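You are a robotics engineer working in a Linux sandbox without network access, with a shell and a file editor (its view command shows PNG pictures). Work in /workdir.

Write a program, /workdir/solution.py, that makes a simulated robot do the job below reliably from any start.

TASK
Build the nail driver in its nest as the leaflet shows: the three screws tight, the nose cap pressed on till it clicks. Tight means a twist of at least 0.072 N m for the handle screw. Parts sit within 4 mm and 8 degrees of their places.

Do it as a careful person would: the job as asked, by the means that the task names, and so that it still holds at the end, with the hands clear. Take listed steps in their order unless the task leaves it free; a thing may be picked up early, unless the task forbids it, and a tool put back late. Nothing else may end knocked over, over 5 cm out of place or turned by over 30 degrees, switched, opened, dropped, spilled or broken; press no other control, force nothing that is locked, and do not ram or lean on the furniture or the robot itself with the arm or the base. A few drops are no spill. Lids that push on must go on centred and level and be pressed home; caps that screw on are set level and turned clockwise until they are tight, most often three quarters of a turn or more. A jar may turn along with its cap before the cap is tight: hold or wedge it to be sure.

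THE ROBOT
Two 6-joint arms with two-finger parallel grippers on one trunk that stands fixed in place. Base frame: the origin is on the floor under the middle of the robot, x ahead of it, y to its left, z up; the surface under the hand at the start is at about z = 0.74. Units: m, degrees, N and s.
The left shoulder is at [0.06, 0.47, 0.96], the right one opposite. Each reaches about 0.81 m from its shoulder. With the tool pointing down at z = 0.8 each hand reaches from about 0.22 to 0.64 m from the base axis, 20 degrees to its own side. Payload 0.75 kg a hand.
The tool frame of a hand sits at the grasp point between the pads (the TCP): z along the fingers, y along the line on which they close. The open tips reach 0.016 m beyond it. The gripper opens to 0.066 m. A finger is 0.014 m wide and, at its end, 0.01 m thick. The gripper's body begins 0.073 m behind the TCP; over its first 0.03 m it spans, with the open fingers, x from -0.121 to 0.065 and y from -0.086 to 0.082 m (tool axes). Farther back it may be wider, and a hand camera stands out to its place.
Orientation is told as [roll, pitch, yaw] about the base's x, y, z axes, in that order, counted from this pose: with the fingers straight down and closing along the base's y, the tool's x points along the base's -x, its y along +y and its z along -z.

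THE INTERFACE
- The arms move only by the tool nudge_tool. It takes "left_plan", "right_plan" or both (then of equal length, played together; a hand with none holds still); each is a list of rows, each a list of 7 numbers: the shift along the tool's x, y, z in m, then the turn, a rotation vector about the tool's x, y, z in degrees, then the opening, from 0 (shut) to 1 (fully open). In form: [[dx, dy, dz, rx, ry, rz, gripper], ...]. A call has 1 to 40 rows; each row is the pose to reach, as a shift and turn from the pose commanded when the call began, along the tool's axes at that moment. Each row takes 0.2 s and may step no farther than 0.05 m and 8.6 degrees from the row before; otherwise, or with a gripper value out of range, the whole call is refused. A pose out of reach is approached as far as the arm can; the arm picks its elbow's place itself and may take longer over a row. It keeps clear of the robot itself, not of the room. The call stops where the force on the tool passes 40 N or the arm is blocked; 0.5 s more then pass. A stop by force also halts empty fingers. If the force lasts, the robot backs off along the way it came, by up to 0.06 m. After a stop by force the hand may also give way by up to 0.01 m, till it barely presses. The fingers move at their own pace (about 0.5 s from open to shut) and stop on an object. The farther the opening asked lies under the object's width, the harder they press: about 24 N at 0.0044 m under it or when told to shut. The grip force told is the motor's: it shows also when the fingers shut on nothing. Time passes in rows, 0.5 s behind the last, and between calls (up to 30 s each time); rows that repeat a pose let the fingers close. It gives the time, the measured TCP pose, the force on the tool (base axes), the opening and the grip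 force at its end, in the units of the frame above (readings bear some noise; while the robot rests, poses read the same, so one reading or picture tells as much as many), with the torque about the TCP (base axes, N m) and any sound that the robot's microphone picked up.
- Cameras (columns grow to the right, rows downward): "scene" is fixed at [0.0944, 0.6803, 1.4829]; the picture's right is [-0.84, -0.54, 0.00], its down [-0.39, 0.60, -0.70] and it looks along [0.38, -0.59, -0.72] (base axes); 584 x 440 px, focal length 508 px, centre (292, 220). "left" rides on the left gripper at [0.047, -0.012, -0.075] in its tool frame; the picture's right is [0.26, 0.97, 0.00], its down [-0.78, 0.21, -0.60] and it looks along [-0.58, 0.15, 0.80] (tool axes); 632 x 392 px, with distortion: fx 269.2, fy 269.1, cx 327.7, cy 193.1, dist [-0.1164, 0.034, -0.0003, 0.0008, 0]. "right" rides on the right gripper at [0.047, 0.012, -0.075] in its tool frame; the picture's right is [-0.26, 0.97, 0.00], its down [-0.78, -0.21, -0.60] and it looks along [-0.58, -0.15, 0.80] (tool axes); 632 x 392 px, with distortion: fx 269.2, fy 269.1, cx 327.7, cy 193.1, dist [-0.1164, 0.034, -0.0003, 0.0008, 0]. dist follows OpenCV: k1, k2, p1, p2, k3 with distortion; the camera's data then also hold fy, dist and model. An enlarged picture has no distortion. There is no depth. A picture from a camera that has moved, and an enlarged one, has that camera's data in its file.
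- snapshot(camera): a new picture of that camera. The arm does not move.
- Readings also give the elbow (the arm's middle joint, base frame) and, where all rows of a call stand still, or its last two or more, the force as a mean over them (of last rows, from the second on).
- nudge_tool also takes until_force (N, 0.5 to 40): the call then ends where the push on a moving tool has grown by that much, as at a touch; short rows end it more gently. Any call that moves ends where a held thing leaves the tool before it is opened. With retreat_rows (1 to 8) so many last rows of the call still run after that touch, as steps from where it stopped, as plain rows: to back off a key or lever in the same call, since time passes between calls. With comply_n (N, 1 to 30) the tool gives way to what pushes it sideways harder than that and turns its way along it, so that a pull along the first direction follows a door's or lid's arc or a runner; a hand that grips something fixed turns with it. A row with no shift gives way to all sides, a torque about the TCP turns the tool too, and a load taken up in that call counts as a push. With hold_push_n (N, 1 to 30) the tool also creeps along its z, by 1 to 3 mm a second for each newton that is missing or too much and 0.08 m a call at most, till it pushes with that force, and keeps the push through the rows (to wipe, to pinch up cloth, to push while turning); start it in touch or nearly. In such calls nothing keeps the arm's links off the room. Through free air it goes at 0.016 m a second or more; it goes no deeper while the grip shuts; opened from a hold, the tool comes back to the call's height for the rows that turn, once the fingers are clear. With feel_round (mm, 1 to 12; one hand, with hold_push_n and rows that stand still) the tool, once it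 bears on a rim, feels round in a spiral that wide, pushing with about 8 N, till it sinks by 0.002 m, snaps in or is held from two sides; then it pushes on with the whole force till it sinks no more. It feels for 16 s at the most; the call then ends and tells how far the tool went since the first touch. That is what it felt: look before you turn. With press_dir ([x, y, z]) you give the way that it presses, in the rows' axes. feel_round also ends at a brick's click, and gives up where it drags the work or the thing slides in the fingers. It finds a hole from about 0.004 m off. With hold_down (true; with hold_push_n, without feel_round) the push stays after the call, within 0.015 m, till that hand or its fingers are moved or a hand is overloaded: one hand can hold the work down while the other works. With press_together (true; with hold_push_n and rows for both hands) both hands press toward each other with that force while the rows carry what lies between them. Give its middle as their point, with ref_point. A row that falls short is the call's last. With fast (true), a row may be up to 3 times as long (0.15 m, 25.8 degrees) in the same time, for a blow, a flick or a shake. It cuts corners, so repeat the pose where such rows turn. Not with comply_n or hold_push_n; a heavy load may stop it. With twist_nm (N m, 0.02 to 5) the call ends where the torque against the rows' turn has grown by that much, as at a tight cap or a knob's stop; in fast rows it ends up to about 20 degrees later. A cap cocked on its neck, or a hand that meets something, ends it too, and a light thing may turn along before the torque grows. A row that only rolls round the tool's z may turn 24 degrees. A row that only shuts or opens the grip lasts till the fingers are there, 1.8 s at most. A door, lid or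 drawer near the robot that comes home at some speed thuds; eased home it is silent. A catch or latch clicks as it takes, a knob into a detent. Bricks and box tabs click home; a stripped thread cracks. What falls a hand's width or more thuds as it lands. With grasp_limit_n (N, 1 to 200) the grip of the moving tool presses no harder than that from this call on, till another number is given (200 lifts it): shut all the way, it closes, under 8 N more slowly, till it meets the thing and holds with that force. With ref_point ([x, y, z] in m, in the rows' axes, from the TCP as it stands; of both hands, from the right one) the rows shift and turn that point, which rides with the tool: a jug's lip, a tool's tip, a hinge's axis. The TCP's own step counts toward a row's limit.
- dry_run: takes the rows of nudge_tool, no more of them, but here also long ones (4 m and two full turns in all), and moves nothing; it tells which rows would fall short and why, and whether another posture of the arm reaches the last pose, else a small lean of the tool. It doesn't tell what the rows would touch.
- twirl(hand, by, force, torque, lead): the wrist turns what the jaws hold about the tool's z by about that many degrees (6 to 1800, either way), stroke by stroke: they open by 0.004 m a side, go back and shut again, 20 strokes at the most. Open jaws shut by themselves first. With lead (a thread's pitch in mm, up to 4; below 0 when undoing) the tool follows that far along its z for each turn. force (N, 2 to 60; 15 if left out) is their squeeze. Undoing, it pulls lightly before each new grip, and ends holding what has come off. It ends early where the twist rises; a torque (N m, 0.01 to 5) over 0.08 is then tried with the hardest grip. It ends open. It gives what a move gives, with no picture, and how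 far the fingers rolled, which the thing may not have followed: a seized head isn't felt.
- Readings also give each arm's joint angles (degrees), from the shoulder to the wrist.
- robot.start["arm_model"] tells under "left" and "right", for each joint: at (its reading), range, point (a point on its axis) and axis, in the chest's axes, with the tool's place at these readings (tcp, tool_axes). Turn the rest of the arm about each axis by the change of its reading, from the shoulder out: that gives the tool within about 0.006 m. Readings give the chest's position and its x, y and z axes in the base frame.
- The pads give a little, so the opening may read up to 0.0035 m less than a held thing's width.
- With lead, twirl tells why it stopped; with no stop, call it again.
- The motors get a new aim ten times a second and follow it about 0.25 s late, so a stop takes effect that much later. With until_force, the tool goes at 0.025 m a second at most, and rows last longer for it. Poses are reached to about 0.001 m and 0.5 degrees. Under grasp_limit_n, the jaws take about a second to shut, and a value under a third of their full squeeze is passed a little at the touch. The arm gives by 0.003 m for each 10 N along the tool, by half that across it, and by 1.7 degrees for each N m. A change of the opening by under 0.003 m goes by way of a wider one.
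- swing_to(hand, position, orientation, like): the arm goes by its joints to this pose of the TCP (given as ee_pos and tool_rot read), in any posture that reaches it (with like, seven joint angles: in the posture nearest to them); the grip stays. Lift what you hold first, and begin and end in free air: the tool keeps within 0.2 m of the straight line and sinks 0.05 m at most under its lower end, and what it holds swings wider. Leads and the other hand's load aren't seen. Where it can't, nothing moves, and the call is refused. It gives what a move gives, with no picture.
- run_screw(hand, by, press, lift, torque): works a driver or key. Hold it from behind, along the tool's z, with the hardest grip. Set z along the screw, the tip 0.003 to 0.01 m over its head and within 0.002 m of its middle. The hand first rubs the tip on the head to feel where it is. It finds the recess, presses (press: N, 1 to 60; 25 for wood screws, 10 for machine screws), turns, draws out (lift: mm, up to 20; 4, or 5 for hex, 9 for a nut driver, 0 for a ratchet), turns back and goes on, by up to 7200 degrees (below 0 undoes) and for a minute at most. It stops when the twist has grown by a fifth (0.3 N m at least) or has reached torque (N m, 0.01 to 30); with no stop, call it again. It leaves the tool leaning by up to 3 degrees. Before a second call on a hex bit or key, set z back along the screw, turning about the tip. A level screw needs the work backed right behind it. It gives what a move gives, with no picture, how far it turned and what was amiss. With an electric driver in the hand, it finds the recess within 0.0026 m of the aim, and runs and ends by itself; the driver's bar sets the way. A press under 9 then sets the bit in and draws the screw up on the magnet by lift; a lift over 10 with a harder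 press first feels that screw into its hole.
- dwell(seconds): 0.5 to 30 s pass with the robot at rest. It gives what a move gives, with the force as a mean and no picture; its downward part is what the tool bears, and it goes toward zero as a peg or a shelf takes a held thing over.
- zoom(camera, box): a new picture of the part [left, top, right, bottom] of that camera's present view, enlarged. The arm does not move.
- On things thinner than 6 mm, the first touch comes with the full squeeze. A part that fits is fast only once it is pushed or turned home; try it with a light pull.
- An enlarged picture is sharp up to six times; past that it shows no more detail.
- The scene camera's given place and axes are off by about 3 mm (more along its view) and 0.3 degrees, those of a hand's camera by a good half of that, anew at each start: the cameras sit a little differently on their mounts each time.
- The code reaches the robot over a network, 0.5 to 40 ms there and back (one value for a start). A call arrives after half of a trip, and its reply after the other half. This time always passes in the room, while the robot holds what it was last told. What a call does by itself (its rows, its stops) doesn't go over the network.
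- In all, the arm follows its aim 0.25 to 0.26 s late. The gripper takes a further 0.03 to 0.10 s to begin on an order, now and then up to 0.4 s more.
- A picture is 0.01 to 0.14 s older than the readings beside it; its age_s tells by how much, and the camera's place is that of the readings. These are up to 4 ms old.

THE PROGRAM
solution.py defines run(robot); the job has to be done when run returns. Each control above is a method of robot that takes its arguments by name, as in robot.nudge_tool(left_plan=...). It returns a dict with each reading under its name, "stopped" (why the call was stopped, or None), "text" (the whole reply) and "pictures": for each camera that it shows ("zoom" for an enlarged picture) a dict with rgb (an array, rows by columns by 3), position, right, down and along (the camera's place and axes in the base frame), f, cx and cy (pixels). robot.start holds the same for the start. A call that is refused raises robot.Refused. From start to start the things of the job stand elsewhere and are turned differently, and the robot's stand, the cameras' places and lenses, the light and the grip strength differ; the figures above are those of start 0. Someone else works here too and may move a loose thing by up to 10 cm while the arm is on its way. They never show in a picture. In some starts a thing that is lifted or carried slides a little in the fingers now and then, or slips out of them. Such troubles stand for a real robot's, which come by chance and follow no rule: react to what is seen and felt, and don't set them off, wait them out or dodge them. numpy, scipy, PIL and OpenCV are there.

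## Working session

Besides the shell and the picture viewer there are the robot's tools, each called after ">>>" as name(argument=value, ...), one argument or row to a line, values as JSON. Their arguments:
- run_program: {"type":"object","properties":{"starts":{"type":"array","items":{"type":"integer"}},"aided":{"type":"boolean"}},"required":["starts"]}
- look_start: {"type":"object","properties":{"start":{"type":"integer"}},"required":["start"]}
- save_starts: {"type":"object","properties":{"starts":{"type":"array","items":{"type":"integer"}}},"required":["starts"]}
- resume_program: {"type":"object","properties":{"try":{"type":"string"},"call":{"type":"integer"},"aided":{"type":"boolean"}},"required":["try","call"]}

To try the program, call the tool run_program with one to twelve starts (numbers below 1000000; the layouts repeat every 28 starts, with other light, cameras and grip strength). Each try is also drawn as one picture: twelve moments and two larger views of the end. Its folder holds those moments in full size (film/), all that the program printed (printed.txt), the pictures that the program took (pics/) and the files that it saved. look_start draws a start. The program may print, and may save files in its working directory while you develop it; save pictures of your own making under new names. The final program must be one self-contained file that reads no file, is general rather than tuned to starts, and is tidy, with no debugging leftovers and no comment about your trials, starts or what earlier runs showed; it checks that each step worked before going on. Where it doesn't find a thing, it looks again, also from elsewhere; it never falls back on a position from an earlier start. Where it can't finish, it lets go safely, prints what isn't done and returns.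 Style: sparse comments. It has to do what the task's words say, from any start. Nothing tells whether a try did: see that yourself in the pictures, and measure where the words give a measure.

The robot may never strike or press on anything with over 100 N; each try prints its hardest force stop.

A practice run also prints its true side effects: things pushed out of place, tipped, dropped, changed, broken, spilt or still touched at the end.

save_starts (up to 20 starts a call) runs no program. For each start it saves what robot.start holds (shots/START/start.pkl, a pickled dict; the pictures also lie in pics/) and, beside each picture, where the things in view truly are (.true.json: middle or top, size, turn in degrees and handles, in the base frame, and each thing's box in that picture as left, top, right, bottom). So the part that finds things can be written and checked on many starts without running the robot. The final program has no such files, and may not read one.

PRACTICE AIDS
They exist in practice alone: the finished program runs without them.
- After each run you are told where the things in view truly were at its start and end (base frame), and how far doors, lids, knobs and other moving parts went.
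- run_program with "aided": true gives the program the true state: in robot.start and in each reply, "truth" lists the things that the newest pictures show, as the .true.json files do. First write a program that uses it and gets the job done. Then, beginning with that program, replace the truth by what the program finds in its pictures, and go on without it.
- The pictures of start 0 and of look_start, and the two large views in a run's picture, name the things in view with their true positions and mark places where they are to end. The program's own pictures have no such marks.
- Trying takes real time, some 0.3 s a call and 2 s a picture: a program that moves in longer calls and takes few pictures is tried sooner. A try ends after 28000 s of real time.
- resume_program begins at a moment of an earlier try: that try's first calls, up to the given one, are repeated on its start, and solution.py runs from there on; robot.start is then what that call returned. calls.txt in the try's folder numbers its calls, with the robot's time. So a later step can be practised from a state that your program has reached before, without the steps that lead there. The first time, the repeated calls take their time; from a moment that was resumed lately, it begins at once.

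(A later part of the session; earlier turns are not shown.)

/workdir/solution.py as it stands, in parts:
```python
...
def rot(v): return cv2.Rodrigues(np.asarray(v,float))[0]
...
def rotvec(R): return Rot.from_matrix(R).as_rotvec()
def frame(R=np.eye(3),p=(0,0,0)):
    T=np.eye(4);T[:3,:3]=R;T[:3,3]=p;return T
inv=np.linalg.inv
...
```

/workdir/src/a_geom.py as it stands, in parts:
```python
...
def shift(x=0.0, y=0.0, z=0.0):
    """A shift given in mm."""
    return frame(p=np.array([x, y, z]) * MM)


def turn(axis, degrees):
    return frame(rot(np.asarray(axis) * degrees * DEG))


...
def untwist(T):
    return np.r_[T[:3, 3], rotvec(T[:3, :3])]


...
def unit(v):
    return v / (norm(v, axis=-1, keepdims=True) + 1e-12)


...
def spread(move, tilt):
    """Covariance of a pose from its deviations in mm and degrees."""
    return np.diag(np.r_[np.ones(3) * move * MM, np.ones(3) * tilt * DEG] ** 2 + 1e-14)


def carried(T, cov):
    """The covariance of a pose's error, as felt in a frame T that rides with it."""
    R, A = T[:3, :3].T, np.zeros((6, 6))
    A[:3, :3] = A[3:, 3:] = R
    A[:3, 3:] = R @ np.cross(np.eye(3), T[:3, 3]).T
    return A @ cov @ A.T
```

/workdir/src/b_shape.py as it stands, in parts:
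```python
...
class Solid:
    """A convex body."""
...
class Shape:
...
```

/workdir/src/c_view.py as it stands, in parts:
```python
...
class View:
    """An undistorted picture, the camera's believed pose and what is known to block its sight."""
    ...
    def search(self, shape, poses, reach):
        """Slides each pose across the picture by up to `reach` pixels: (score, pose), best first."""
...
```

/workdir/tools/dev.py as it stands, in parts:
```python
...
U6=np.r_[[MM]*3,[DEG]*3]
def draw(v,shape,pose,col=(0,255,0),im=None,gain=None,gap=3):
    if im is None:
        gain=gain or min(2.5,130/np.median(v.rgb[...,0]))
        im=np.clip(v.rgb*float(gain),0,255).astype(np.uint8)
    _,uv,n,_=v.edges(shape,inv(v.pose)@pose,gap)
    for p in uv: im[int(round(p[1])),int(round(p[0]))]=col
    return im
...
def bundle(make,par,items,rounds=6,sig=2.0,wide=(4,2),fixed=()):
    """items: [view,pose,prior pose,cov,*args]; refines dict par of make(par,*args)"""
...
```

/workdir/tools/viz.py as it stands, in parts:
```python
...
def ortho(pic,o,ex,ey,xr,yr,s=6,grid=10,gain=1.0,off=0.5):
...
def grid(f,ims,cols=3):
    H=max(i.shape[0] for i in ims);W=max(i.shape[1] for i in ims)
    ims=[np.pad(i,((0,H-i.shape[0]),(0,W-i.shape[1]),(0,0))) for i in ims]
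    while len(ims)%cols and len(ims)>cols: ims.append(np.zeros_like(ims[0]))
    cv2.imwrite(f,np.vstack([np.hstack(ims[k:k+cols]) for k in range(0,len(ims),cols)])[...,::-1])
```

```bash
cd /workdir
cat > src/d_arm.py <<'E'

# ---------------------------------------------------------------- arms

UPPER, FORE, HAND, SPAN = np.array([0.06, 0, 0.3]), 0.3, 0.2, 66.0
STRETCH = 0.598
LOWEST = np.array([-170, -100, 5, -170, 12, -170]) * DEG
HIGHEST = np.array([170, 66, 172, 170, 122, 170]) * DEG
DOWN = np.diag([-1.0, 1, -1])


class Slipped(Failed):
    """The held thing left the fingers."""


class Arm:
    """One arm. Its joints sag and stick, so each command leads the wanted angles by a learned amount."""

    def __init__(self, robot, name):
        self.robot, self.name = robot, name
        self.side = s = 1 if name == 'right' else -1
        self.shoulder = np.array([0.06, -s * 0.47, 0.96])
        axes = np.array([[-s * .2562, .9666, 0], [-.7756, -s * .2058, -.5966], [-.5767, -s * .1527, .8025]])
        self.mount = frame(rot(rotvec(axes.T)), (0.0471, s * 0.0126, -0.075))
        self.offsets = np.zeros(6)
        self.learned = np.zeros((3, 6))
        self.opening = SPAN
        self.aim = None
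        self.read(robot.start)

    def read(self, reply):
        self.angles = np.delete(reply[self.name + '_joint angles'], 2) * DEG
        self.width = reply[self.name + '_grip_width'] / MM
        return reply

    @property
    def joints(self):
        return self.angles + self.offsets

    @property
    def pose(self):
        return self.forward(self.joints)

    def links(self, q):
        waist = rot(Z * self.side * q[0])
        fore = waist @ rot(Y * (q[1] + q[2]))
        return waist @ rot(Y * q[1]), fore, fore @ rot(Z * self.side * q[3]) @ rot(Y * q[4]) @ rot(Z * self.side * q[5])

    def forward(self, q):
        upper, fore, tool = self.links(q)
        return frame(tool, self.shoulder + upper @ UPPER + FORE * fore[:, 2] + HAND * tool[:, 2])

    def stretch(self, T):
        return norm(T[..., :3, 3] - HAND * T[..., :3, 2] - self.shoulder, axis=-1)

    def inverse(self, T):
        """The joint angles for a pose, or for the nearest one within reach."""
        wrist = T[:3, 3] - HAND * T[:3, 2] - self.shoulder
        upper, bend = norm(UPPER), np.arctan2(UPPER[0], UPPER[2])
        elbow = np.arccos((min(norm(wrist), STRETCH + 0.003) ** 2 - upper ** 2 - FORE ** 2) / (2 * upper * FORE))
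        lift = np.arccos(unit(wrist)[2]) - np.arctan2(FORE * np.sin(elbow), upper + FORE * np.cos(elbow)) - bend
        waist = np.arctan2(wrist[1], wrist[0])
        M = (rot(Z * waist) @ rot(Y * (lift + elbow + bend))).T @ T[:3, :3]
        return np.array([self.side * waist, lift, elbow + bend, self.side * np.arctan2(M[1, 2], M[0, 2]),
                         np.arccos(np.clip(M[2, 2], -1, 1)), self.side * np.arctan2(M[2, 1], -M[2, 0])])

    def reaches(self, T):
        if not 0.16 < self.stretch(T) < STRETCH:
            return False
        q = self.inverse(T) - self.offsets
        return bool((q > LOWEST).all() and (q < HIGHEST).all())

    def lead(self, q, way):
        """How far the command must lie beyond the joints for them to move this way (0: to stay)."""
        upper, fore, tool = self.links(q)
        out = np.sin(q[1] + 0.2) - 0.7
        weight = np.cross(tool[:, 2], -Z)
        pitch = fore @ rot(Z * self.side * q[3]) @ Y
        sag = np.array([0, -1.42 - 1.1 * out, -0.3, -0.5 * self.side * weight @ fore[:, 2], -0.5 * weight @ pitch, 0])
        friction = np.array([0.16, 1.2 + 0.6 * out, 0.5, 0.17, 0.3, 0.3])
        return (sag + way * friction) * DEG + self.learned[np.int32(way), np.arange(6)]

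    def settle(self):
        """Makes the commanded pose known, without moving."""
        self.aim = self.angles + self.lead(self.joints, np.zeros(6))
        T = self.forward(self.aim)
        self.read(self.robot.swing_to(
            hand=self.name, position=T[:3, 3].tolist(),
            orientation=Rotation.from_matrix(T[:3, :3] @ DOWN).as_euler('xyz', degrees=True).tolist()))

    def play(self, aims, **options):
        """Sends commanded joint angles, as rows short enough for the robot."""
        steps, last = [], self.aim
        for q in aims:
            d = untwist(inv(self.forward(last)) @ self.forward(q))
            n = int(max(norm(d[:3]) / 0.045, norm(d[3:]) / (7.8 * DEG))) + 1
            steps += [last + (q - last) * (k + 1) / n for k in range(n)]
            last = q
        for first in range(0, len(steps), 40):
            back = inv(self.forward(self.aim))
            rows = [untwist(back @ self.forward(q)) for q in steps[first:first + 40]]
            plan = [[*d[:3], *d[3:] / DEG, self.opening / SPAN] for d in rows]
            reply = self.read(self.robot.nudge_tool(**{self.name + '_plan': plan}, **options))
            self.aim = steps[first:first + 40][-1]
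            if reply['stopped'] or 'out of reach' in reply['text'] or 'would meet' in reply['text']:
                print('STOP', reply['text'][:400])
                self.settle()
                return reply
        return reply

    def follow(self, path, learn=True, relax=True):
        """Moves along a list of joint angles and comes to rest with the joints unstrained."""
        aims, way, anchor = [], np.zeros(6), self.joints
        before = self.joints
        for q in path:
            moved = abs(q - anchor) > 0.04 * DEG
            new = np.where(moved, np.sign(q - anchor), way)
            if (new != way).any() and not aims:
                aims.append(anchor - self.offsets + self.lead(anchor, new))
            way, anchor = new, np.where(moved, q, anchor)
            aims.append(q - self.offsets + self.lead(q, way))
        aims += aims[-1:] * 2
        if relax:
            aims.append(path[-1] - self.offsets + self.lead(path[-1], np.zeros(6)))
        reply = self.play(aims)
        if learn and not reply['stopped']:
            miss = np.clip(path[-1] - self.joints, -0.6 * DEG, 0.6 * DEG) * abs(way)
            self.learned[np.int32(way), np.arange(6)] += 0.3 * miss
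            self.learned[0] = self.learned[1:].mean(axis=0)
        return reply

    def straight(self, goal, step=0.012, start=None):
        start = self.pose if start is None else start
        move, spin = goal[:3, 3] - start[:3, 3], rotvec(goal[:3, :3] @ start[:3, :3].T)
        n = int(max(norm(move) / step, norm(spin) / (5 * DEG))) + 1
        return [self.inverse(frame(rot(spin * t) @ start[:3, :3], start[:3, 3] + move * t))
                for t in np.arange(1, n + 1) / n]

    def sweep(self, goal):
        """A path by the joints, with the hand's height changing evenly."""
        start, a, b = self.pose, self.joints, self.inverse(goal)
        n = int(max(norm(goal[:3, 3] - start[:3, 3]) / 0.03, abs(b - a).max() / (6 * DEG))) + 1
        path = []
        for t in np.arange(1, n + 1) / n:
            T = self.forward(a + (b - a) * t)
            T[2, 3] = max(T[2, 3], start[2, 3] + (goal[2, 3] - start[2, 3]) * t)
            path.append(self.inverse(T))
        return path

    def miss(self, goal):
        return (goal[:3, 3] - self.pose[:3, 3]) / MM

    def go(self, goal, within=None, step=0.012):
        """Goes straight to a pose; with `within` (mm), corrects until it is that near."""
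        self.follow(self.straight(goal, step))
        for _ in range(4 if within else 0):
            if norm(self.miss(goal)) < within:
                break
            self.follow(self.straight(goal))

    def grip(self, opening, **options):
        self.opening = float(np.clip(opening, 0, SPAN))
        return self.play([self.aim] * 3, **options)

    def picture(self, box=(130, 40, 530, 290)):
        return self.read(self.robot.zoom(camera=self.name, box=[int(v) for v in box]))['pictures']['zoom']
E
cat > tools/build.sh <<'E'
#!/bin/sh
cd /workdir; cat src/[a-y]_*.py "$@" > solution.py; python3 -m py_compile solution.py
E
chmod +x tools/build.sh
cat > /tmp/t.py <<'E'

import pickle
def run(robot):
    np.set_printoptions(precision=2,suppress=True,linewidth=200)
    rng=np.random.default_rng(0)
    L,R=Arm(robot,'left'),Arm(robot,'right')
    L.settle();R.settle()
    log={}
    R.follow(R.sweep(frame(DOWN,(0.33,-0.45,1.1))))
    eye=np.array(robot.start['pictures']['scene']['position']);sp=robot.start['pictures']['scene']
    P=np.array([0.5,0.2,0.97]);d=unit(P-eye);z=unit(np.cross(Z,d))
    for name,y in(('side',d),('side2',-d),('front',np.cross(z,d)),('back',-np.cross(z,d))):
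        T=frame(np.c_[np.cross(y,z),y,z],P)
        print(name,L.reaches(T),L.inverse(T)/DEG)
        if not L.reaches(T): continue
        L.follow(L.sweep(T));L.go(T,1)
        for k,(c,w) in enumerate(((P-z*.07,90),(P-z*.02,45))):
            e=c-eye;u=sp['cx']+sp['f']*(e@sp['right'])/(e@sp['along']);v=sp['cy']+sp['f']*(e@sp['down'])/(e@sp['along'])
            log[name,k]=(robot.zoom(camera='scene',box=[int(u-w*1.3),int(v-w),int(u+w*1.3),int(v+w)])['pictures']['zoom'],L.pose)
    T=frame(DOWN,(0.42,0.25,0.9));L.follow(L.sweep(T))
    errs=[]
    for k in range(14):
        G=shift(*rng.normal(size=3)*[25,25,10])@T@turn(unit(rng.normal(size=3)),10)
        L.go(G);e=[L.miss(G)]
        for j in range(2):
            L.go(G);e.append(L.miss(G))
        G=shift(z=-10)@G;L.go(G);e.append(L.miss(G))
        errs.append(e)
    print(np.sqrt(np.mean(np.square(errs),0)),L.learned/DEG)
    for w in(66,45,25,10,0):
        L.grip(w);log['own',w]=(L.picture((30,20,630,390)),L.width)
        log['tip',w]=(L.picture((230,100,430,225)),L.width)
    pickle.dump(log,open('log.pkl','wb'))
E
tools/build.sh /tmp/t.py
```

```text
(no output)
```

>>> run_program(
  starts=[0],
  aided=true,
)

```text
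start 0: the program crashed; ended at 141 s after 78 calls; force stops 0; side effects: none; picture: runs/010_start0/film.png
truly, at the start (base frame, m): pegged handle half middle [0.316, 0.263, 0.751], turned -130.0 degrees; collared nail tube middle [0.56, -0.085, 0.762], turned -8.0 degrees; brass ram middle [0.507, -0.036, 0.757], turned -8.0 degrees; ram spring middle [0.497, -0.11, 0.757], turned -8.0 degrees; nylon buffer middle [0.489, -0.165, 0.759], turned -8.0 degrees; release button middle [0.537, 0.087, 0.747], turned 162.0 degrees; button spring middle [0.483, -0.209, 0.752], turned -8.0 degrees; drilled handle half middle [0.528, 0.281, 0.749], turned -180.0 degrees; handle screw middle [0.321, 0.12, 0.76], turned -27.0 degrees; handle screw middle [0.284, 0.105, 0.754], turned -112.0 degrees; handle screw middle [0.372, -0.152, 0.754], turned -112.0 degrees; chrome nose cap middle [0.543, -0.209, 0.759], turned -8.0 degrees; electric cross screwdriver middle [0.44, -0.35, 0.899], turned -94.0 degrees; screw stand middle [0.312, -0.235, 0.751], turned -90.0 degrees; cross screwdriver middle [0.53, -0.355, 0.837], turned -94.0 degrees; works board middle [0.528, -0.119, 0.749], turned -98.0 degrees
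truly, at the end (base frame, m): pegged handle half middle [0.316, 0.263, 0.751], turned -130.0 degrees; collared nail tube middle [0.56, -0.085, 0.762], turned -8.0 degrees; brass ram middle [0.507, -0.036, 0.757], turned -8.0 degrees; ram spring middle [0.497, -0.11, 0.757], turned -8.0 degrees; nylon buffer middle [0.489, -0.165, 0.759], turned -8.0 degrees; release button middle [0.537, 0.087, 0.747], turned 162.0 degrees; button spring middle [0.483, -0.209, 0.752], turned -8.0 degrees; drilled handle half middle [0.528, 0.281, 0.749], turned -180.0 degrees; handle screw middle [0.321, 0.12, 0.76], turned -27.0 degrees; handle screw middle [0.284, 0.105, 0.754], turned -112.0 degrees; handle screw middle [0.372, -0.152, 0.754], turned -112.0 degrees; chrome nose cap middle [0.543, -0.209, 0.759], turned -8.0 degrees; electric cross screwdriver middle [0.44, -0.35, 0.899], turned -94.0 degrees; way bar (green end pushed in: it drives in; red: o middle [0.436, -0.349, 0.848], slid to 0.005 (shut -0.005, open 0.005); cross screwdriver middle [0.53, -0.355, 0.837], turned -94.0 degrees; rusty striker middle [0.392, 0.63, 0.792], turned -90.0 degrees
truly, parts that move: way bar (green end pushed in: it drives in; red: o slides from -5 (shut) to 5 (open) mm: 5 at the start, 5 to 5 on the way, 5 at the end; electric cross screwdriver shaft turns from 0 (shut) to 360 (open) degrees: -0 at the start, -0 to -0 on the way, -0 at the end
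side True [ 54.26  42.17  82.82 -87.45  93.63 -94.13]
side2 True [ 54.26  42.17  82.82 -87.45  93.63  85.87]
front False [ 54.26  42.17  82.82 -87.45  93.63 175.87]
back True [ 54.26  42.17  82.82 -87.45  93.63  -4.13]
[[0.5  1.   0.79]
 [0.71 0.73 0.69]
 [0.45 0.77 0.57]
 [1.03 0.75 0.75]] [[-0.07 -0.16  0.25 -0.   -0.2   0.01]
 [-0.05 -0.23  0.09 -0.07 -0.29 -0.07]
 [-0.09 -0.1   0.4   0.07 -0.1   0.1 ]]
Traceback (most recent call last):
  File "solution.py", line 482, in run
    L.grip(w);log['own',w]=(L.picture((30,20,630,390)),L.width)
                            ~~~~~~~~~^^^^^^^^^^^^^^^^^
  File "solution.py", line 451, in picture
    return self.read(self.robot.zoom(camera=self.name, box=[int(v) for v in box]))['pictures']['zoom']
           ~~~~~~~~~^^^^^^^^^^^^^^^^^^^^^^^^^^^^^^^^^^^^^^^^^^^^^^^^^^^^^^^^^^^^^^
  File "solution.py", line 317, in read
    self.angles = np.delete(reply[self.name + '_joint angles'], 2) * DEG
                            ~~~~~^^^^^^^^^^^^^^^^^^^^^^^^^^^^^
KeyError: 'left_joint angles'
```

```bash
cd /workdir; sed -i "s/return self.read(self.robot.zoom(camera=self.name, box=\[int(v) for v in box\]))\['pictures'\]/return self.robot.zoom(camera=self.name, box=[int(v) for v in box])['pictures']/" src/d_arm.py; sed -i 's/for k in range(14)/for k in range(1)/' /tmp/t.py; tools/build.sh /tmp/t.py
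```

```text
(no output)
```

>>> run_program(
  starts=[0],
  aided=true,
)

```text
start 0: the program ran to its end; ended at 53 s after 38 calls; force stops 0; side effects: none; picture: runs/011_start0/film.png
truly, at the start (base frame, m): pegged handle half middle [0.316, 0.263, 0.751], turned -130.0 degrees; collared nail tube middle [0.56, -0.085, 0.762], turned -8.0 degrees; brass ram middle [0.507, -0.036, 0.757], turned -8.0 degrees; ram spring middle [0.497, -0.11, 0.757], turned -8.0 degrees; nylon buffer middle [0.489, -0.165, 0.759], turned -8.0 degrees; release button middle [0.537, 0.087, 0.747], turned 162.0 degrees; button spring middle [0.483, -0.209, 0.752], turned -8.0 degrees; drilled handle half middle [0.528, 0.281, 0.749], turned -180.0 degrees; handle screw middle [0.321, 0.12, 0.76], turned -27.0 degrees; handle screw middle [0.284, 0.105, 0.754], turned -112.0 degrees; handle screw middle [0.372, -0.152, 0.754], turned -112.0 degrees; chrome nose cap middle [0.543, -0.209, 0.759], turned -8.0 degrees; electric cross screwdriver middle [0.44, -0.35, 0.899], turned -94.0 degrees; screw stand middle [0.312, -0.235, 0.751], turned -90.0 degrees; cross screwdriver middle [0.53, -0.355, 0.837], turned -94.0 degrees; works board middle [0.528, -0.119, 0.749], turned -98.0 degrees
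truly, at the end (base frame, m): pegged handle half middle [0.316, 0.263, 0.751], turned -130.0 degrees; collared nail tube middle [0.56, -0.085, 0.762], turned -8.0 degrees; brass ram middle [0.507, -0.036, 0.757], turned -8.0 degrees; ram spring middle [0.497, -0.11, 0.757], turned -8.0 degrees; nylon buffer middle [0.489, -0.165, 0.759], turned -8.0 degrees; release button middle [0.537, 0.087, 0.747], turned 162.0 degrees; button spring middle [0.483, -0.209, 0.752], turned -8.0 degrees; drilled handle half middle [0.528, 0.281, 0.749], turned -180.0 degrees; handle screw middle [0.321, 0.12, 0.76], turned -27.0 degrees; handle screw middle [0.284, 0.105, 0.754], turned -112.0 degrees; handle screw middle [0.372, -0.152, 0.754], turned -112.0 degrees; chrome nose cap middle [0.543, -0.209, 0.759], turned -8.0 degrees; electric cross screwdriver middle [0.44, -0.35, 0.899], turned -94.0 degrees; way bar (green end pushed in: it drives in; red: o middle [0.436, -0.349, 0.848], slid to 0.005 (shut -0.005, open 0.005); cross screwdriver middle [0.53, -0.355, 0.837], turned -94.0 degrees; pillar spacer middle [0.322, -0.53, 0.755], turned -90.0 degrees
truly, parts that move: way bar (green end pushed in: it drives in; red: o slides from -5 (shut) to 5 (open) mm: 5 at the start, 5 to 5 on the way, 5 at the end; electric cross screwdriver shaft turns from 0 (shut) to 360 (open) degrees: -0 at the start, -0 to -0 on the way, -0 at the end
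side True [ 54.26  42.17  82.82 -87.45  93.63 -94.13]
side2 True [ 54.26  42.17  82.82 -87.45  93.63  85.87]
front False [ 54.26  42.17  82.82 -87.45  93.63 175.87]
back True [ 54.26  42.17  82.82 -87.45  93.63  -4.13]
[[1.31 0.24 0.14]
 [0.35 0.86 0.35]
 [0.36 0.17 0.12]
 [1.57 1.36 1.91]] [[ 0.03 -0.13  0.13  0.1  -0.04  0.03]
 [ 0.01 -0.19 -0.11  0.01 -0.05 -0.07]
 [ 0.04 -0.07  0.37  0.18 -0.03  0.12]]
```

```bash
cd /workdir; cat > /tmp/a.py <<'E'
exec(open('/workdir/tools/dev.py').read())
L=pickle.load(open('runs/011_start0/log.pkl','rb'))
ims=[]
for n in('side','side2','back'):
    p,T=L[n,0]
    ex=T[:3,0] if n!='back' else T[:3,1]
    ims.append(ortho(p,T[:3,3],ex,T[:3,2],(-135,85),(-150,30),s=2.8,grid=20,gain=2.2))
for n in('side','side2','back'):
    p,T=L[n,1]
    ex=T[:3,0] if n!='back' else T[:3,1]
    ims.append(ortho(p,T[:3,3],ex,T[:3,2],(-55,55),(-70,30),s=5.6,grid=10,gain=2.5))
grid('/tmp/m.png',ims,3)
E
python3 /tmp/a.py
```

```text
(no output)
```

View /tmp/m.png

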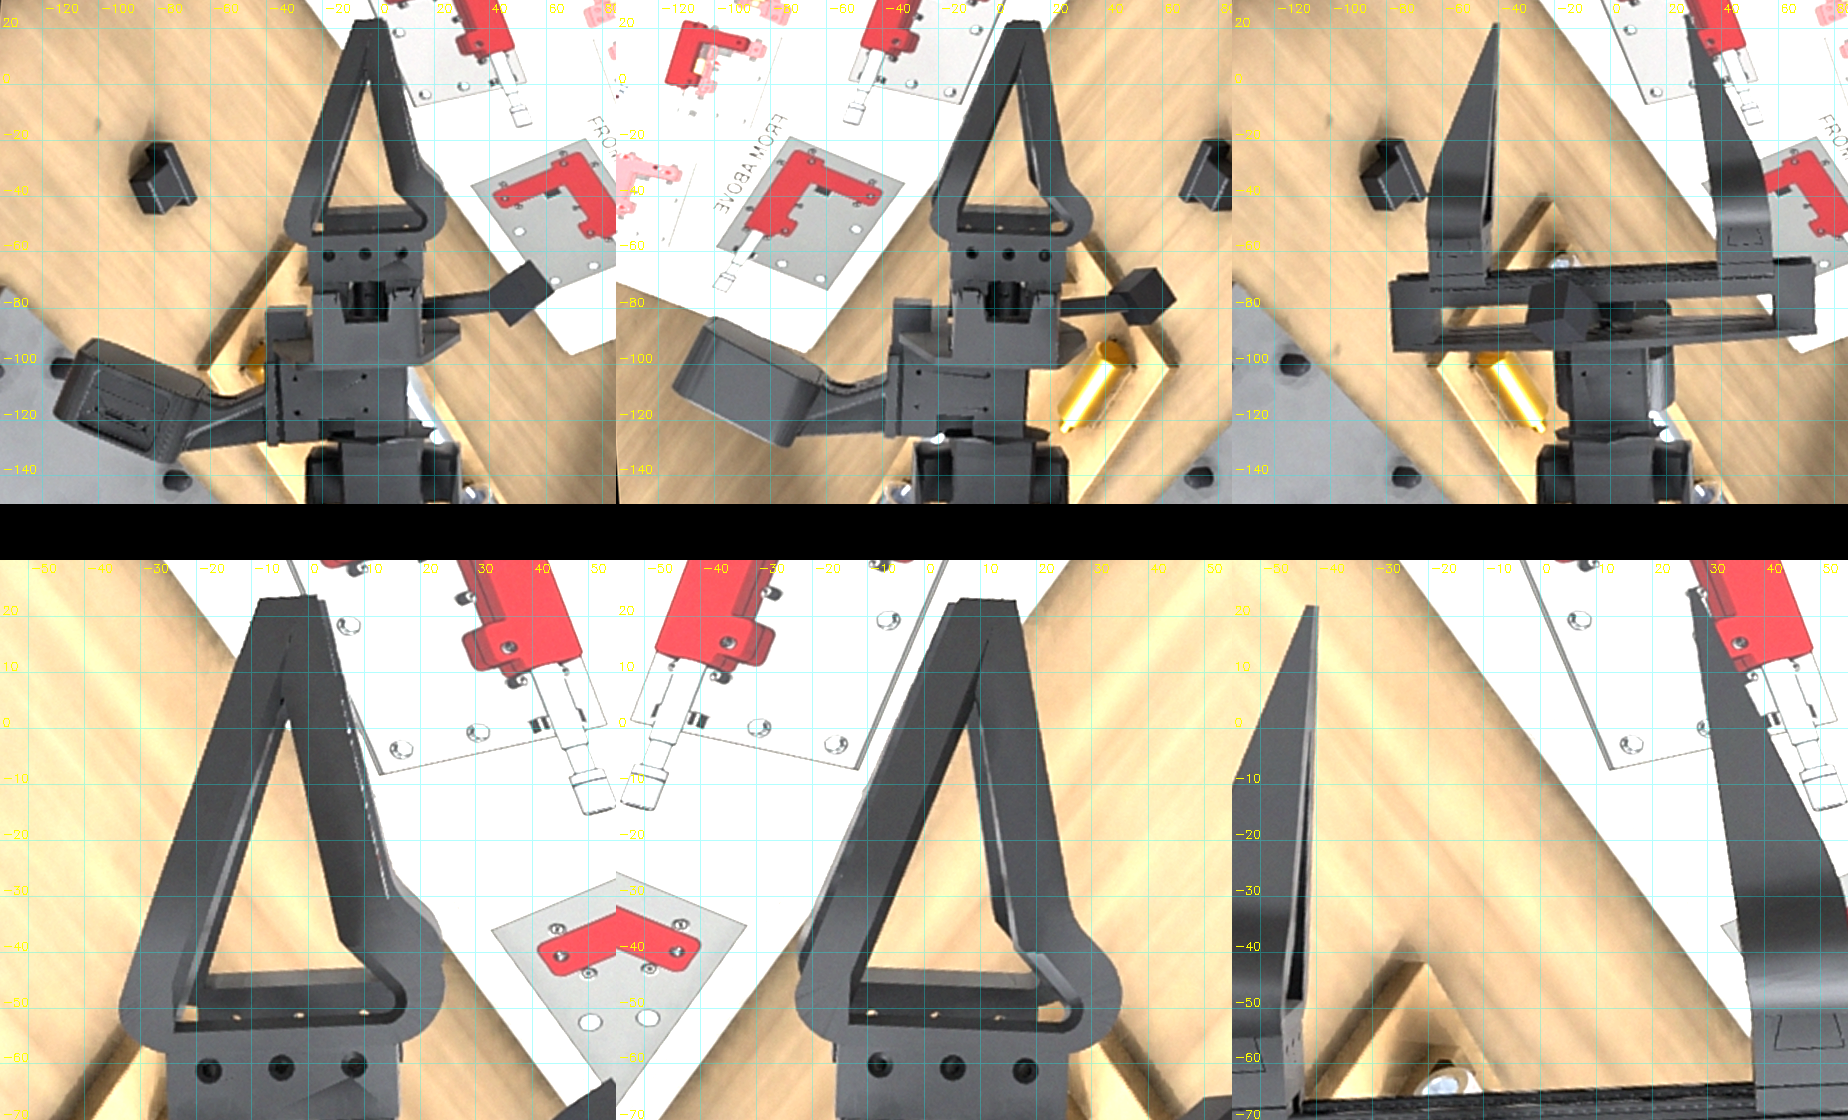

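```bash
cd /workdir; cat > /tmp/b.py <<'E'
exec(open('/workdir/tools/dev.py').read())
import json
def truth(s):
    out={}
    for f in glob.glob(f'/workdir/shots/{s}/pics/*.true.json'):
        for t in json.load(open(f))['things']:
            L=out.setdefault(t['name'],[])
            if not any(np.allclose(t['centre'],u['centre']) for u in L): L.append(t)
    return out
SH={'L':np.array([.06,.47,.96]),'R':np.array([.06,-.47,.96])}
def need(P,h):
    d=np.array(P)-SH[h];u=unit(d*[1,1,0])
    for a in range(0,90):
        if norm(d-.2*(u*np.sin(a*DEG)-Z*np.cos(a*DEG)))<.59: return a
    return 99
for s in range(28):
    t=truth(s);o='%2d'%s
    if 'screw stand' in t:
        H=np.array(t['screw stand'][0]['centre'])+[.1,.35,0];o+=' H(%.2f,%.2f)'%tuple(H[:2])
        for n,(x,y) in dict(buf=(25,0),spr=(51,0),ram=(92,0),bs=(20,-40),tube=(200,0)).items():
            P=[H[0]+y*MM,H[1]-x*MM,.777];o+=' %s %d/%d'%(n,need(P,'L'),need(P,'R'))
    o+=' |'
    for n,k in dict(peg='pegged handle half',dri='drilled handle half',but='release button',buf='nylon buffer',ram='brass ram',cap='chrome nose cap',sc='handle screw').items():
        for u in t.get(k,[]):
            P=np.array(u['centre'])+[0,0,.01];o+=' %s %d/%d'%(n,need(P,'L'),need(P,'R'))+(' y%d'%u['yaw'] if n in('peg','dri') else '')
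    print(o)
E
python3 /tmp/b.py
```

```text
 0 H(0.41,0.11) buf 0/21 spr 0/15 ram 0/5 bs 0/17 tube 20/0 | peg 0/99 y-130 dri 0/99 y-180 but 7/48 buf 74/0 ram 26/10 cap 99/0 sc 0/17 sc 0/8 sc 33/0
 1 H(0.46,0.01) buf 11/7 spr 17/1 ram 27/0 bs 3/0 tube 99/0 | peg 0/99 y-173 dri 12/99 y-37 but 0/7 buf 99/0 ram 99/0 cap 99/0 sc 55/0 sc 17/0 sc 99/0
 2 | peg 0/28 y-94 dri 0/42 y-105 but 0/99 buf 99/0 ram 59/0 cap 99/0 sc 11/0 sc 47/0 sc 0/0
 3 H(0.44,0.07) buf 0/17 spr 1/11 ram 10/2 bs 0/11 tube 37/0 | peg 0/99 y-128 dri 0/99 y-161 but 8/36 buf 99/0 ram 45/19 cap 99/0 sc 99/1 sc 99/0 sc 42/0
 4 | peg 0/99 y-107 dri 0/99 y-88 but 0/99 buf 99/0 ram 42/3 cap 99/0 sc 0/0 sc 7/0 sc 99/0
 5 H(0.46,0.07) buf 0/18 spr 6/12 ram 15/3 bs 0/12 tube 44/0 | peg 0/64 y91 dri 0/99 y126 but 15/61 buf 99/1 ram 38/19 cap 99/14 sc 99/0 sc 99/0 sc 99/0
 6 H(0.41,0.07) buf 0/9 spr 0/3 ram 6/0 bs 0/4 tube 34/0 | peg 0/48 y-61 dri 0/99 y-2 but 0/99 buf 99/0 ram 41/0 cap 99/0 sc 99/0 sc 0/0 sc 0/0
 7 H(0.46,0.01) buf 11/7 spr 17/1 ram 27/0 bs 3/0 tube 99/0 | peg 0/99 y-156 dri 0/99 y91 but 21/41 buf 99/0 ram 99/6 cap 99/0 sc 14/0 sc 7/0 sc 36/0
 8 H(0.41,0.11) buf 0/21 spr 0/15 ram 0/5 bs 0/17 tube 20/0 | peg 0/99 y-132 dri 0/39 y-34 but 18/99 buf 42/0 ram 14/19 cap 99/0 sc 50/0 sc 0/0 sc 0/0
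 9 | peg 0/30 y-78 dri 0/99 y7 but 21/0 buf 99/0 ram 57/0 cap 99/0 sc 13/0 sc 0/0 sc 27/0
10 H(0.41,0.07) buf 0/9 spr 0/3 ram 6/0 bs 0/4 tube 34/0 | peg 0/99 y91 dri 0/99 y151 but 99/0 buf 99/0 ram 33/0 cap 99/0 sc 1/0 sc 20/0 sc 11/0
11 H(0.41,-0.04) buf 14/0 spr 20/0 ram 32/0 bs 7/0 tube 99/0 | peg 0/7 y8 dri 57/99 y7 but 60/4 buf 99/0 ram 99/0 cap 99/0 sc 23/0 sc 99/0
12 H(0.41,0.11) buf 0/21 spr 0/15 ram 0/5 bs 0/17 tube 20/0 | peg 0/63 y6 dri 0/99 y-5 but 0/99 buf 57/0 ram 17/10 cap 99/0 sc 15/0 sc 35/0 sc 99/0
13 | peg 0/55 y106 dri 11/99 y-94 but 8/99 buf 99/0 ram 99/2 cap 99/0 sc 0/4 sc 99/0 sc 41/0
14 H(0.41,0.01) buf 2/0 spr 8/0 ram 18/0 bs 0/0 tube 52/0 | peg 0/27 y-96 dri 4/59 y-68 but 0/99 buf 99/0 ram 58/0 cap 99/0 sc 46/0 sc 99/0 sc 0/0
15 H(0.46,0.16) buf 0/46 spr 0/37 ram 0/26 bs 0/39 tube 17/1 | peg 0/99 y-87 dri 0/99 y1 but 6/99 buf 43/0 ram 24/35 cap 99/0 sc 8/0 sc 0/68 sc 99/40
16 H(0.38,0.18) buf 0/35 spr 0/28 ram 0/17 bs 0/31 tube 0/0 | peg 0/99 y-95 dri 0/99 y78 but 6/0 buf 45/0 ram 10/10 cap 99/0 sc 0/18 sc 1/0 sc 35/0
17 | peg 0/99 y-172 dri 0/99 y84 but 0/62 buf 99/0 ram 46/10 cap 99/7 sc 99/0 sc 1/19
18 H(0.41,0.07) buf 0/9 spr 0/3 ram 6/0 bs 0/4 tube 34/0 | peg 0/37 y-18 dri 14/51 y92 but 0/99 buf 99/0 ram 45/2 cap 99/0 sc 26/0 sc 18/0 sc 69/0
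19 H(0.46,-0.04) buf 23/0 spr 29/0 ram 41/0 bs 14/0 tube 99/0 | peg 0/14 y-89 dri 32/30 y5 but 99/23 buf 99/0 ram 99/0 cap 99/0 sc 99/0 sc 99/0 sc 99/0
20 H(0.41,-0.04) buf 14/0 spr 20/0 ram 32/0 bs 7/0 tube 99/0 | peg 0/50 y58 dri 4/60 y-94 but 99/15 buf 99/0 ram 99/0 cap 99/0 sc 32/0 sc 21/0 sc 0/0
21 H(0.46,0.16) buf 0/46 spr 0/37 ram 0/26 bs 0/39 tube 17/1 | peg 0/99 y-89 dri 0/99 y157 but 70/0 buf 99/0 ram 39/26 cap 99/9 sc 25/15 sc 0/0 sc 5/0
22 H(0.41,0.11) buf 0/21 spr 0/15 ram 0/5 bs 0/17 tube 20/0 | peg 0/99 y-102 dri 0/99 y-158 but 15/0 buf 48/0 ram 14/14 cap 99/0 sc 1/0 sc 26/0 sc 0/0
23 H(0.41,0.07) buf 0/9 spr 0/3 ram 6/0 bs 0/4 tube 34/0 | peg 0/68 y-105 dri 0/99 y-104 but 0/99 buf 99/0 ram 34/3 cap 99/0 sc 52/0 sc 5/0 sc 99/0
24 | peg 0/33 y-134 dri 0/99 y120 but 0/14 buf 99/0 ram 39/0 cap 99/0 sc 12/16 sc 5/0 sc 99/0
25 | peg 0/99 y162 dri 15/99 y102 but 36/0 buf 99/0 ram 41/0 cap 99/0 sc 0/0 sc 23/11 sc 99/0
26 H(0.46,-0.04) buf 23/0 spr 29/0 ram 41/0 bs 14/0 tube 99/0 | peg 0/13 y-113 dri 6/66 y124 but 35/22 buf 99/0 ram 70/0 cap 99/5 sc 10/1 sc 99/0 sc 46/0
27 H(0.46,-0.04) buf 23/0 spr 29/0 ram 41/0 bs 14/0 tube 99/0 | peg 0/19 y-147 dri 33/34 y178 but 99/0 buf 99/0 ram 99/0 cap 99/0 sc 99/32 sc 99/0 sc 8/0
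```

```bash
cd /workdir; cat >> tools/dev.py <<'E'
import json
def truth(s):
    out={}
    for f in glob.glob(f'/workdir/shots/{s}/pics/*.true.json'):
        for t in json.load(open(f))['things']:
            L=out.setdefault(t['name'],[])
            if not any(np.allclose(t['centre'],u['centre']) for u in L): L.append(t)
    return out
E
cat > /tmp/b.py <<'E'
exec(open('/workdir/tools/dev.py').read())
from collections import Counter
C=Counter()
for s in range(28):
    t=truth(s);C.update(t.keys());o='%2d'%s
    for k,v in t.items():
        if any(w in k for w in('leaf','stand','block','board','electric')) or k=='cross screwdriver':
            o+=' %s(%.2f,%.2f,%d)'%(k[:5],*v[0]['centre'][:2],v[0]['yaw'])
            if 'leaf' in k: lf=v[0]
    print(o)
print(C,lf)
E
python3 /tmp/b.py; cat > /tmp/a.py <<'E'
exec(open('/workdir/tools/dev.py').read())
L=pickle.load(open('runs/011_start0/log.pkl','rb'))
ims=[np.clip(L[k,w][0]['rgb']*1.8,0,255).astype(np.uint8) for k in('own','tip') for w in(66,25,0)]
print([L['own',w][1] for w in(66,45,25,10,0)])
grid('/tmp/m.png',ims,3)
E
python3 /tmp/a.py
```

```text
 0 elect(0.44,-0.35,-94) screw(0.31,-0.23,-90) cross(0.53,-0.35,-94) works(0.53,-0.12,-98)
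 1 elect(0.49,-0.42,-107) screw(0.36,-0.34,-90) cross(0.58,-0.45,-107)
 2 elect(0.40,-0.43,-100) cross(0.48,-0.45,-100) screw(0.44,-0.44,-100)
 3 elect(0.44,-0.37,-90) cross(0.53,-0.37,-90) screw(0.34,-0.28,-92)
[65.9, 45.1, 24.9, 9.7, 0.1]Traceback (most recent call last):
  File "/tmp/b.py", line 8, in <module>
    o+=' %s(%.2f,%.2f,%d)'%(k[:5],*v[0]['centre'][:2],v[0]['yaw'])
                                                      ~~~~^^^^^^^
KeyError: 'yaw'
```

View /tmp/m.png

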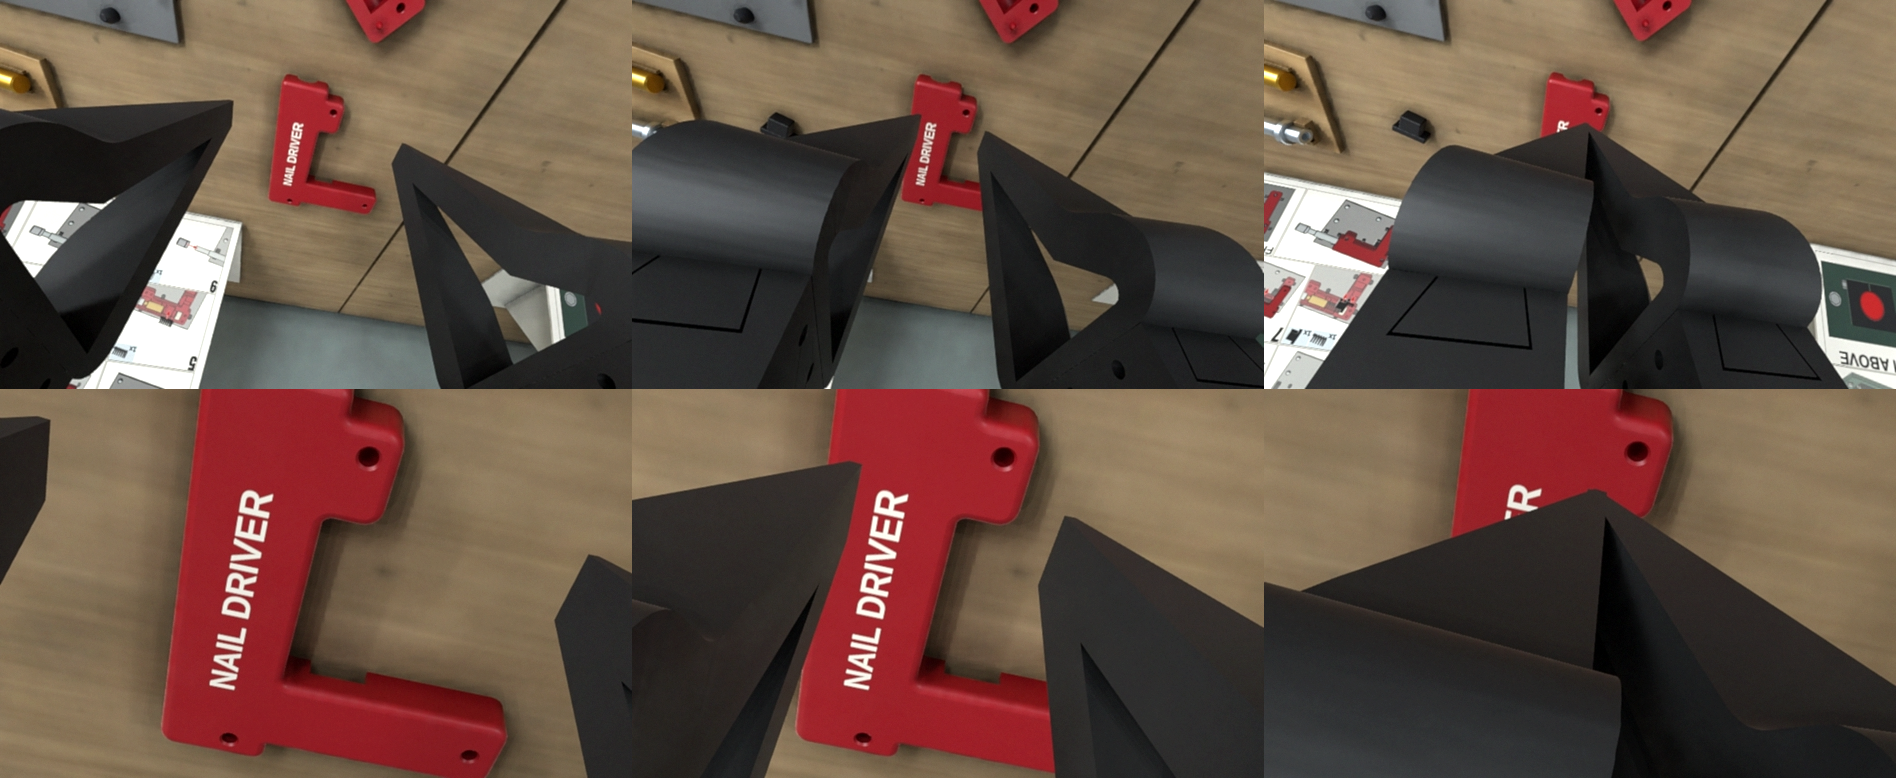

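```bash
cd /workdir; sed -i "s/v\[0\]\['yaw'\])/v[0].get('yaw',0))/" /tmp/b.py; python3 /tmp/b.py; cat > /tmp/f.py <<'E'
exec(open('/workdir/tools/dev.py').read())
class Fake:
    def __init__(s,st): s.start=st
def undist(p):
    K=np.array([[p['f'],0,p['cx']-.5],[0,p['fy'],p['cy']-.5],[0,0,1]]);f=p['f']*1.6;K2=np.array([[f,0,315.5],[0,f,195.5],[0,0,1]])
    m=cv2.initUndistortRectifyMap(K,np.array(p['dist']),None,K2,(632,392),cv2.CV_32FC1)
    return dict(rgb=cv2.remap(np.ascontiguousarray(p['rgb']),*m,cv2.INTER_CUBIC),f=f,cx=316,cy=196)
def make(p,w):
    S=[]
    for s in(-1,1):
        def sec(z,xi0,xi1,xo0,xo1,g,t): return [(xi0,s*(w/2+g),z),(xi1,s*(w/2+g),z),(xo0,s*(w/2+t),z),(xo1,s*(w/2+t),z)]
        a=sec(p['z'],-p['a0'],p['a1'],-p['a0'],p['a1'],p['g0'],p['t0']);b=sec(-20,-p['b0'],p['b1'],-p['b0'],p['b1'],p['g1'],p['t1'])
        S+=[Solid(a+b,DARK),Solid(sec(-19,-16,16,-16,16,1,15)+sec(-48,-26,29,-26,29,3,25)+sec(-70,-26,27,-26,27,3,25))]
    return Shape(S)
par=dict(z=16,a0=4.7,a1=4.7,g0=0,t0=1.5,b0=14,b1=14,g1=2.5,t1=14)
items=[]
for s in range(28):
    st=pickle.load(open(f'shots/{s}/start.pkl','rb'))
    for h in('left','right'):
        A=Arm(Fake(st),h);v=View(undist(st['pictures'][h]),A.mount);w=66.
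        cov=carried(inv(A.mount),spread([1.7,1.7,2.5],.17))
        r=v.search(make(par,w),[np.eye(4)],25)
        T,c,g=v.fit(make(par,w),np.eye(4),cov,8,r[0][1])
        if g>.45: items.append([v,T,np.eye(4),cov,w])
n=len(items);print(n)
L=pickle.load(open('runs/011_start0/log.pkl','rb'));A=Arm(Fake(st),'left')
for w in(66,45,25,10):
  for k in('own','tip'):
    v=View(L[k,w][0],A.mount);cov=carried(inv(A.mount),spread([1.7,1.7,2.5],.17))
    r=v.search(make(par,w),[np.eye(4)],25 if k=='own' else 70);items.append([v,r[0][1],np.eye(4),cov,w])
par=bundle(make,par,items,6,wide=(8,3))
E=np.array([untwist(inv(A.mount)@it[1]@A.mount)/U6 if 0 else untwist(it[1])/U6 for it in items]);print(E[:n].mean(0),E[:n].std(0));print(E[n:])
grid('/tmp/m.png',[draw(it[0],make(par,it[4]),it[1]) for it in items[:3]+items[n+2:]],3)
E
python3 /tmp/f.py
```

```text
 0 elect(0.44,-0.35,-94) screw(0.31,-0.23,-90) cross(0.53,-0.35,-94) works(0.53,-0.12,-98)
 1 elect(0.49,-0.42,-107) screw(0.36,-0.34,-90) cross(0.58,-0.45,-107)
 2 elect(0.40,-0.43,-100) cross(0.48,-0.45,-100) screw(0.44,-0.44,-100)
 3 elect(0.44,-0.37,-90) cross(0.53,-0.37,-90) screw(0.34,-0.28,-92)
 4 elect(0.40,-0.37,-108) cross(0.49,-0.40,-108) elect(0.40,-0.37,0)
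 5 elect(0.47,-0.42,-75) screw(0.36,-0.28,-90) cross(0.56,-0.40,-75)
 6 elect(0.42,-0.42,-82) screw(0.31,-0.28,-90) cross(0.51,-0.41,-82)
 7 elect(0.51,-0.46,-65) screw(0.36,-0.34,-90) cross(0.59,-0.42,-65)
 8 screw(0.31,-0.23,-90) elect(0.44,-0.34,-83) works(0.52,-0.07,-99)
 9 elect(0.44,-0.41,-104) cross(0.52,-0.43,-104) screw(0.48,-0.42,-104)
10 elect(0.43,-0.36,-92) screw(0.31,-0.28,-90) cross(0.52,-0.36,-92) screw(0.47,-0.36,-92)
11 elect(0.44,-0.45,-88) cross(0.53,-0.45,-88) screw(0.49,-0.45,-88) screw(0.31,-0.39,-90)
12 elect(0.39,-0.33,-99) cross(0.48,-0.34,-99) screw(0.31,-0.23,-90)
13 elect(0.41,-0.42,-92) cross(0.50,-0.42,-92) screw(0.46,-0.42,-92)
14 elect(0.47,-0.45,-83) screw(0.31,-0.34,-90) cross(0.56,-0.44,-83)
15 screw(0.36,-0.18,-90) elect(0.52,-0.31,-58) cross(0.60,-0.27,-58)
16 elect(0.43,-0.27,-91) cross(0.52,-0.27,-91) screw(0.28,-0.17,-95)
17
18 elect(0.44,-0.39,-73) cross(0.52,-0.37,-73) screw(0.31,-0.28,-90)
19 elect(0.48,-0.49,-75) screw(0.36,-0.39,-90) cross(0.57,-0.47,-75)
20 elect(0.51,-0.49,-73) cross(0.60,-0.46,-73) screw(0.31,-0.39,-90) works(0.54,-0.28,-90)
21 elect(0.46,-0.29,-94) screw(0.36,-0.18,-90) cross(0.55,-0.30,-94)
22 elect(0.40,-0.31,-113) cross(0.48,-0.34,-113) screw(0.31,-0.23,-90)
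23 elect(0.43,-0.36,-100) cross(0.52,-0.38,-100) screw(0.31,-0.28,-90)
24 elect(0.39,-0.41,-77) cross(0.47,-0.39,-77) elect(0.39,-0.41,0)
25 elect(0.42,-0.38,-75) cross(0.51,-0.36,-75) elect(0.43,-0.38,0)
26 elect(0.57,-0.45,-90) screw(0.36,-0.39,-90) elect(0.57,-0.45,0)
27 elect(0.53,-0.47,-92) screw(0.36,-0.39,-90) cross(0.62,-0.47,-92)
54
good 0.663 step 1.00
good 0.628 step 1.00
good 0.743 step 1.00
good 0.944 step 0.79
good 0.947 step 0.09
good 0.947 step 0.03
z=17.15(0.33) a0=2.06(0.26) a1=7.93(0.26) g0=0.09(0.05) t0=1.94(0.08) b0=14.99(0.32) b1=15.48(0.24) g1=3.59(0.07) t1=17.91(0.25)
[-0.09  0.05  0.11  0.01  0.01 -0.04] [1.44 1.11 1.73 0.04 0.04 0.09]
[[ 1.4   0.45 -1.16  0.02  0.02 -0.08]
 [ 1.35  0.49 -0.89 -0.01  0.05 -0.06]
 [ 1.35  0.48 -1.03  0.    0.   -0.04]
 [ 1.26  0.5  -0.65 -0.04 -0.01 -0.05]
 [ 1.32  0.44 -1.01  0.02 -0.02 -0.03]
 [ 1.04  0.57 -0.12 -0.   -0.07  0.02]
 [ 1.11  0.51 -0.53 -0.01 -0.04 -0.01]
 [ 0.48  0.71  1.19 -0.05 -0.14  0.02]]Traceback (most recent call last):
  File "/tmp/b.py", line 11, in <module>
    print(C,lf)
            ^^
NameError: name 'lf' is not defined. Did you mean: 'f'?
```

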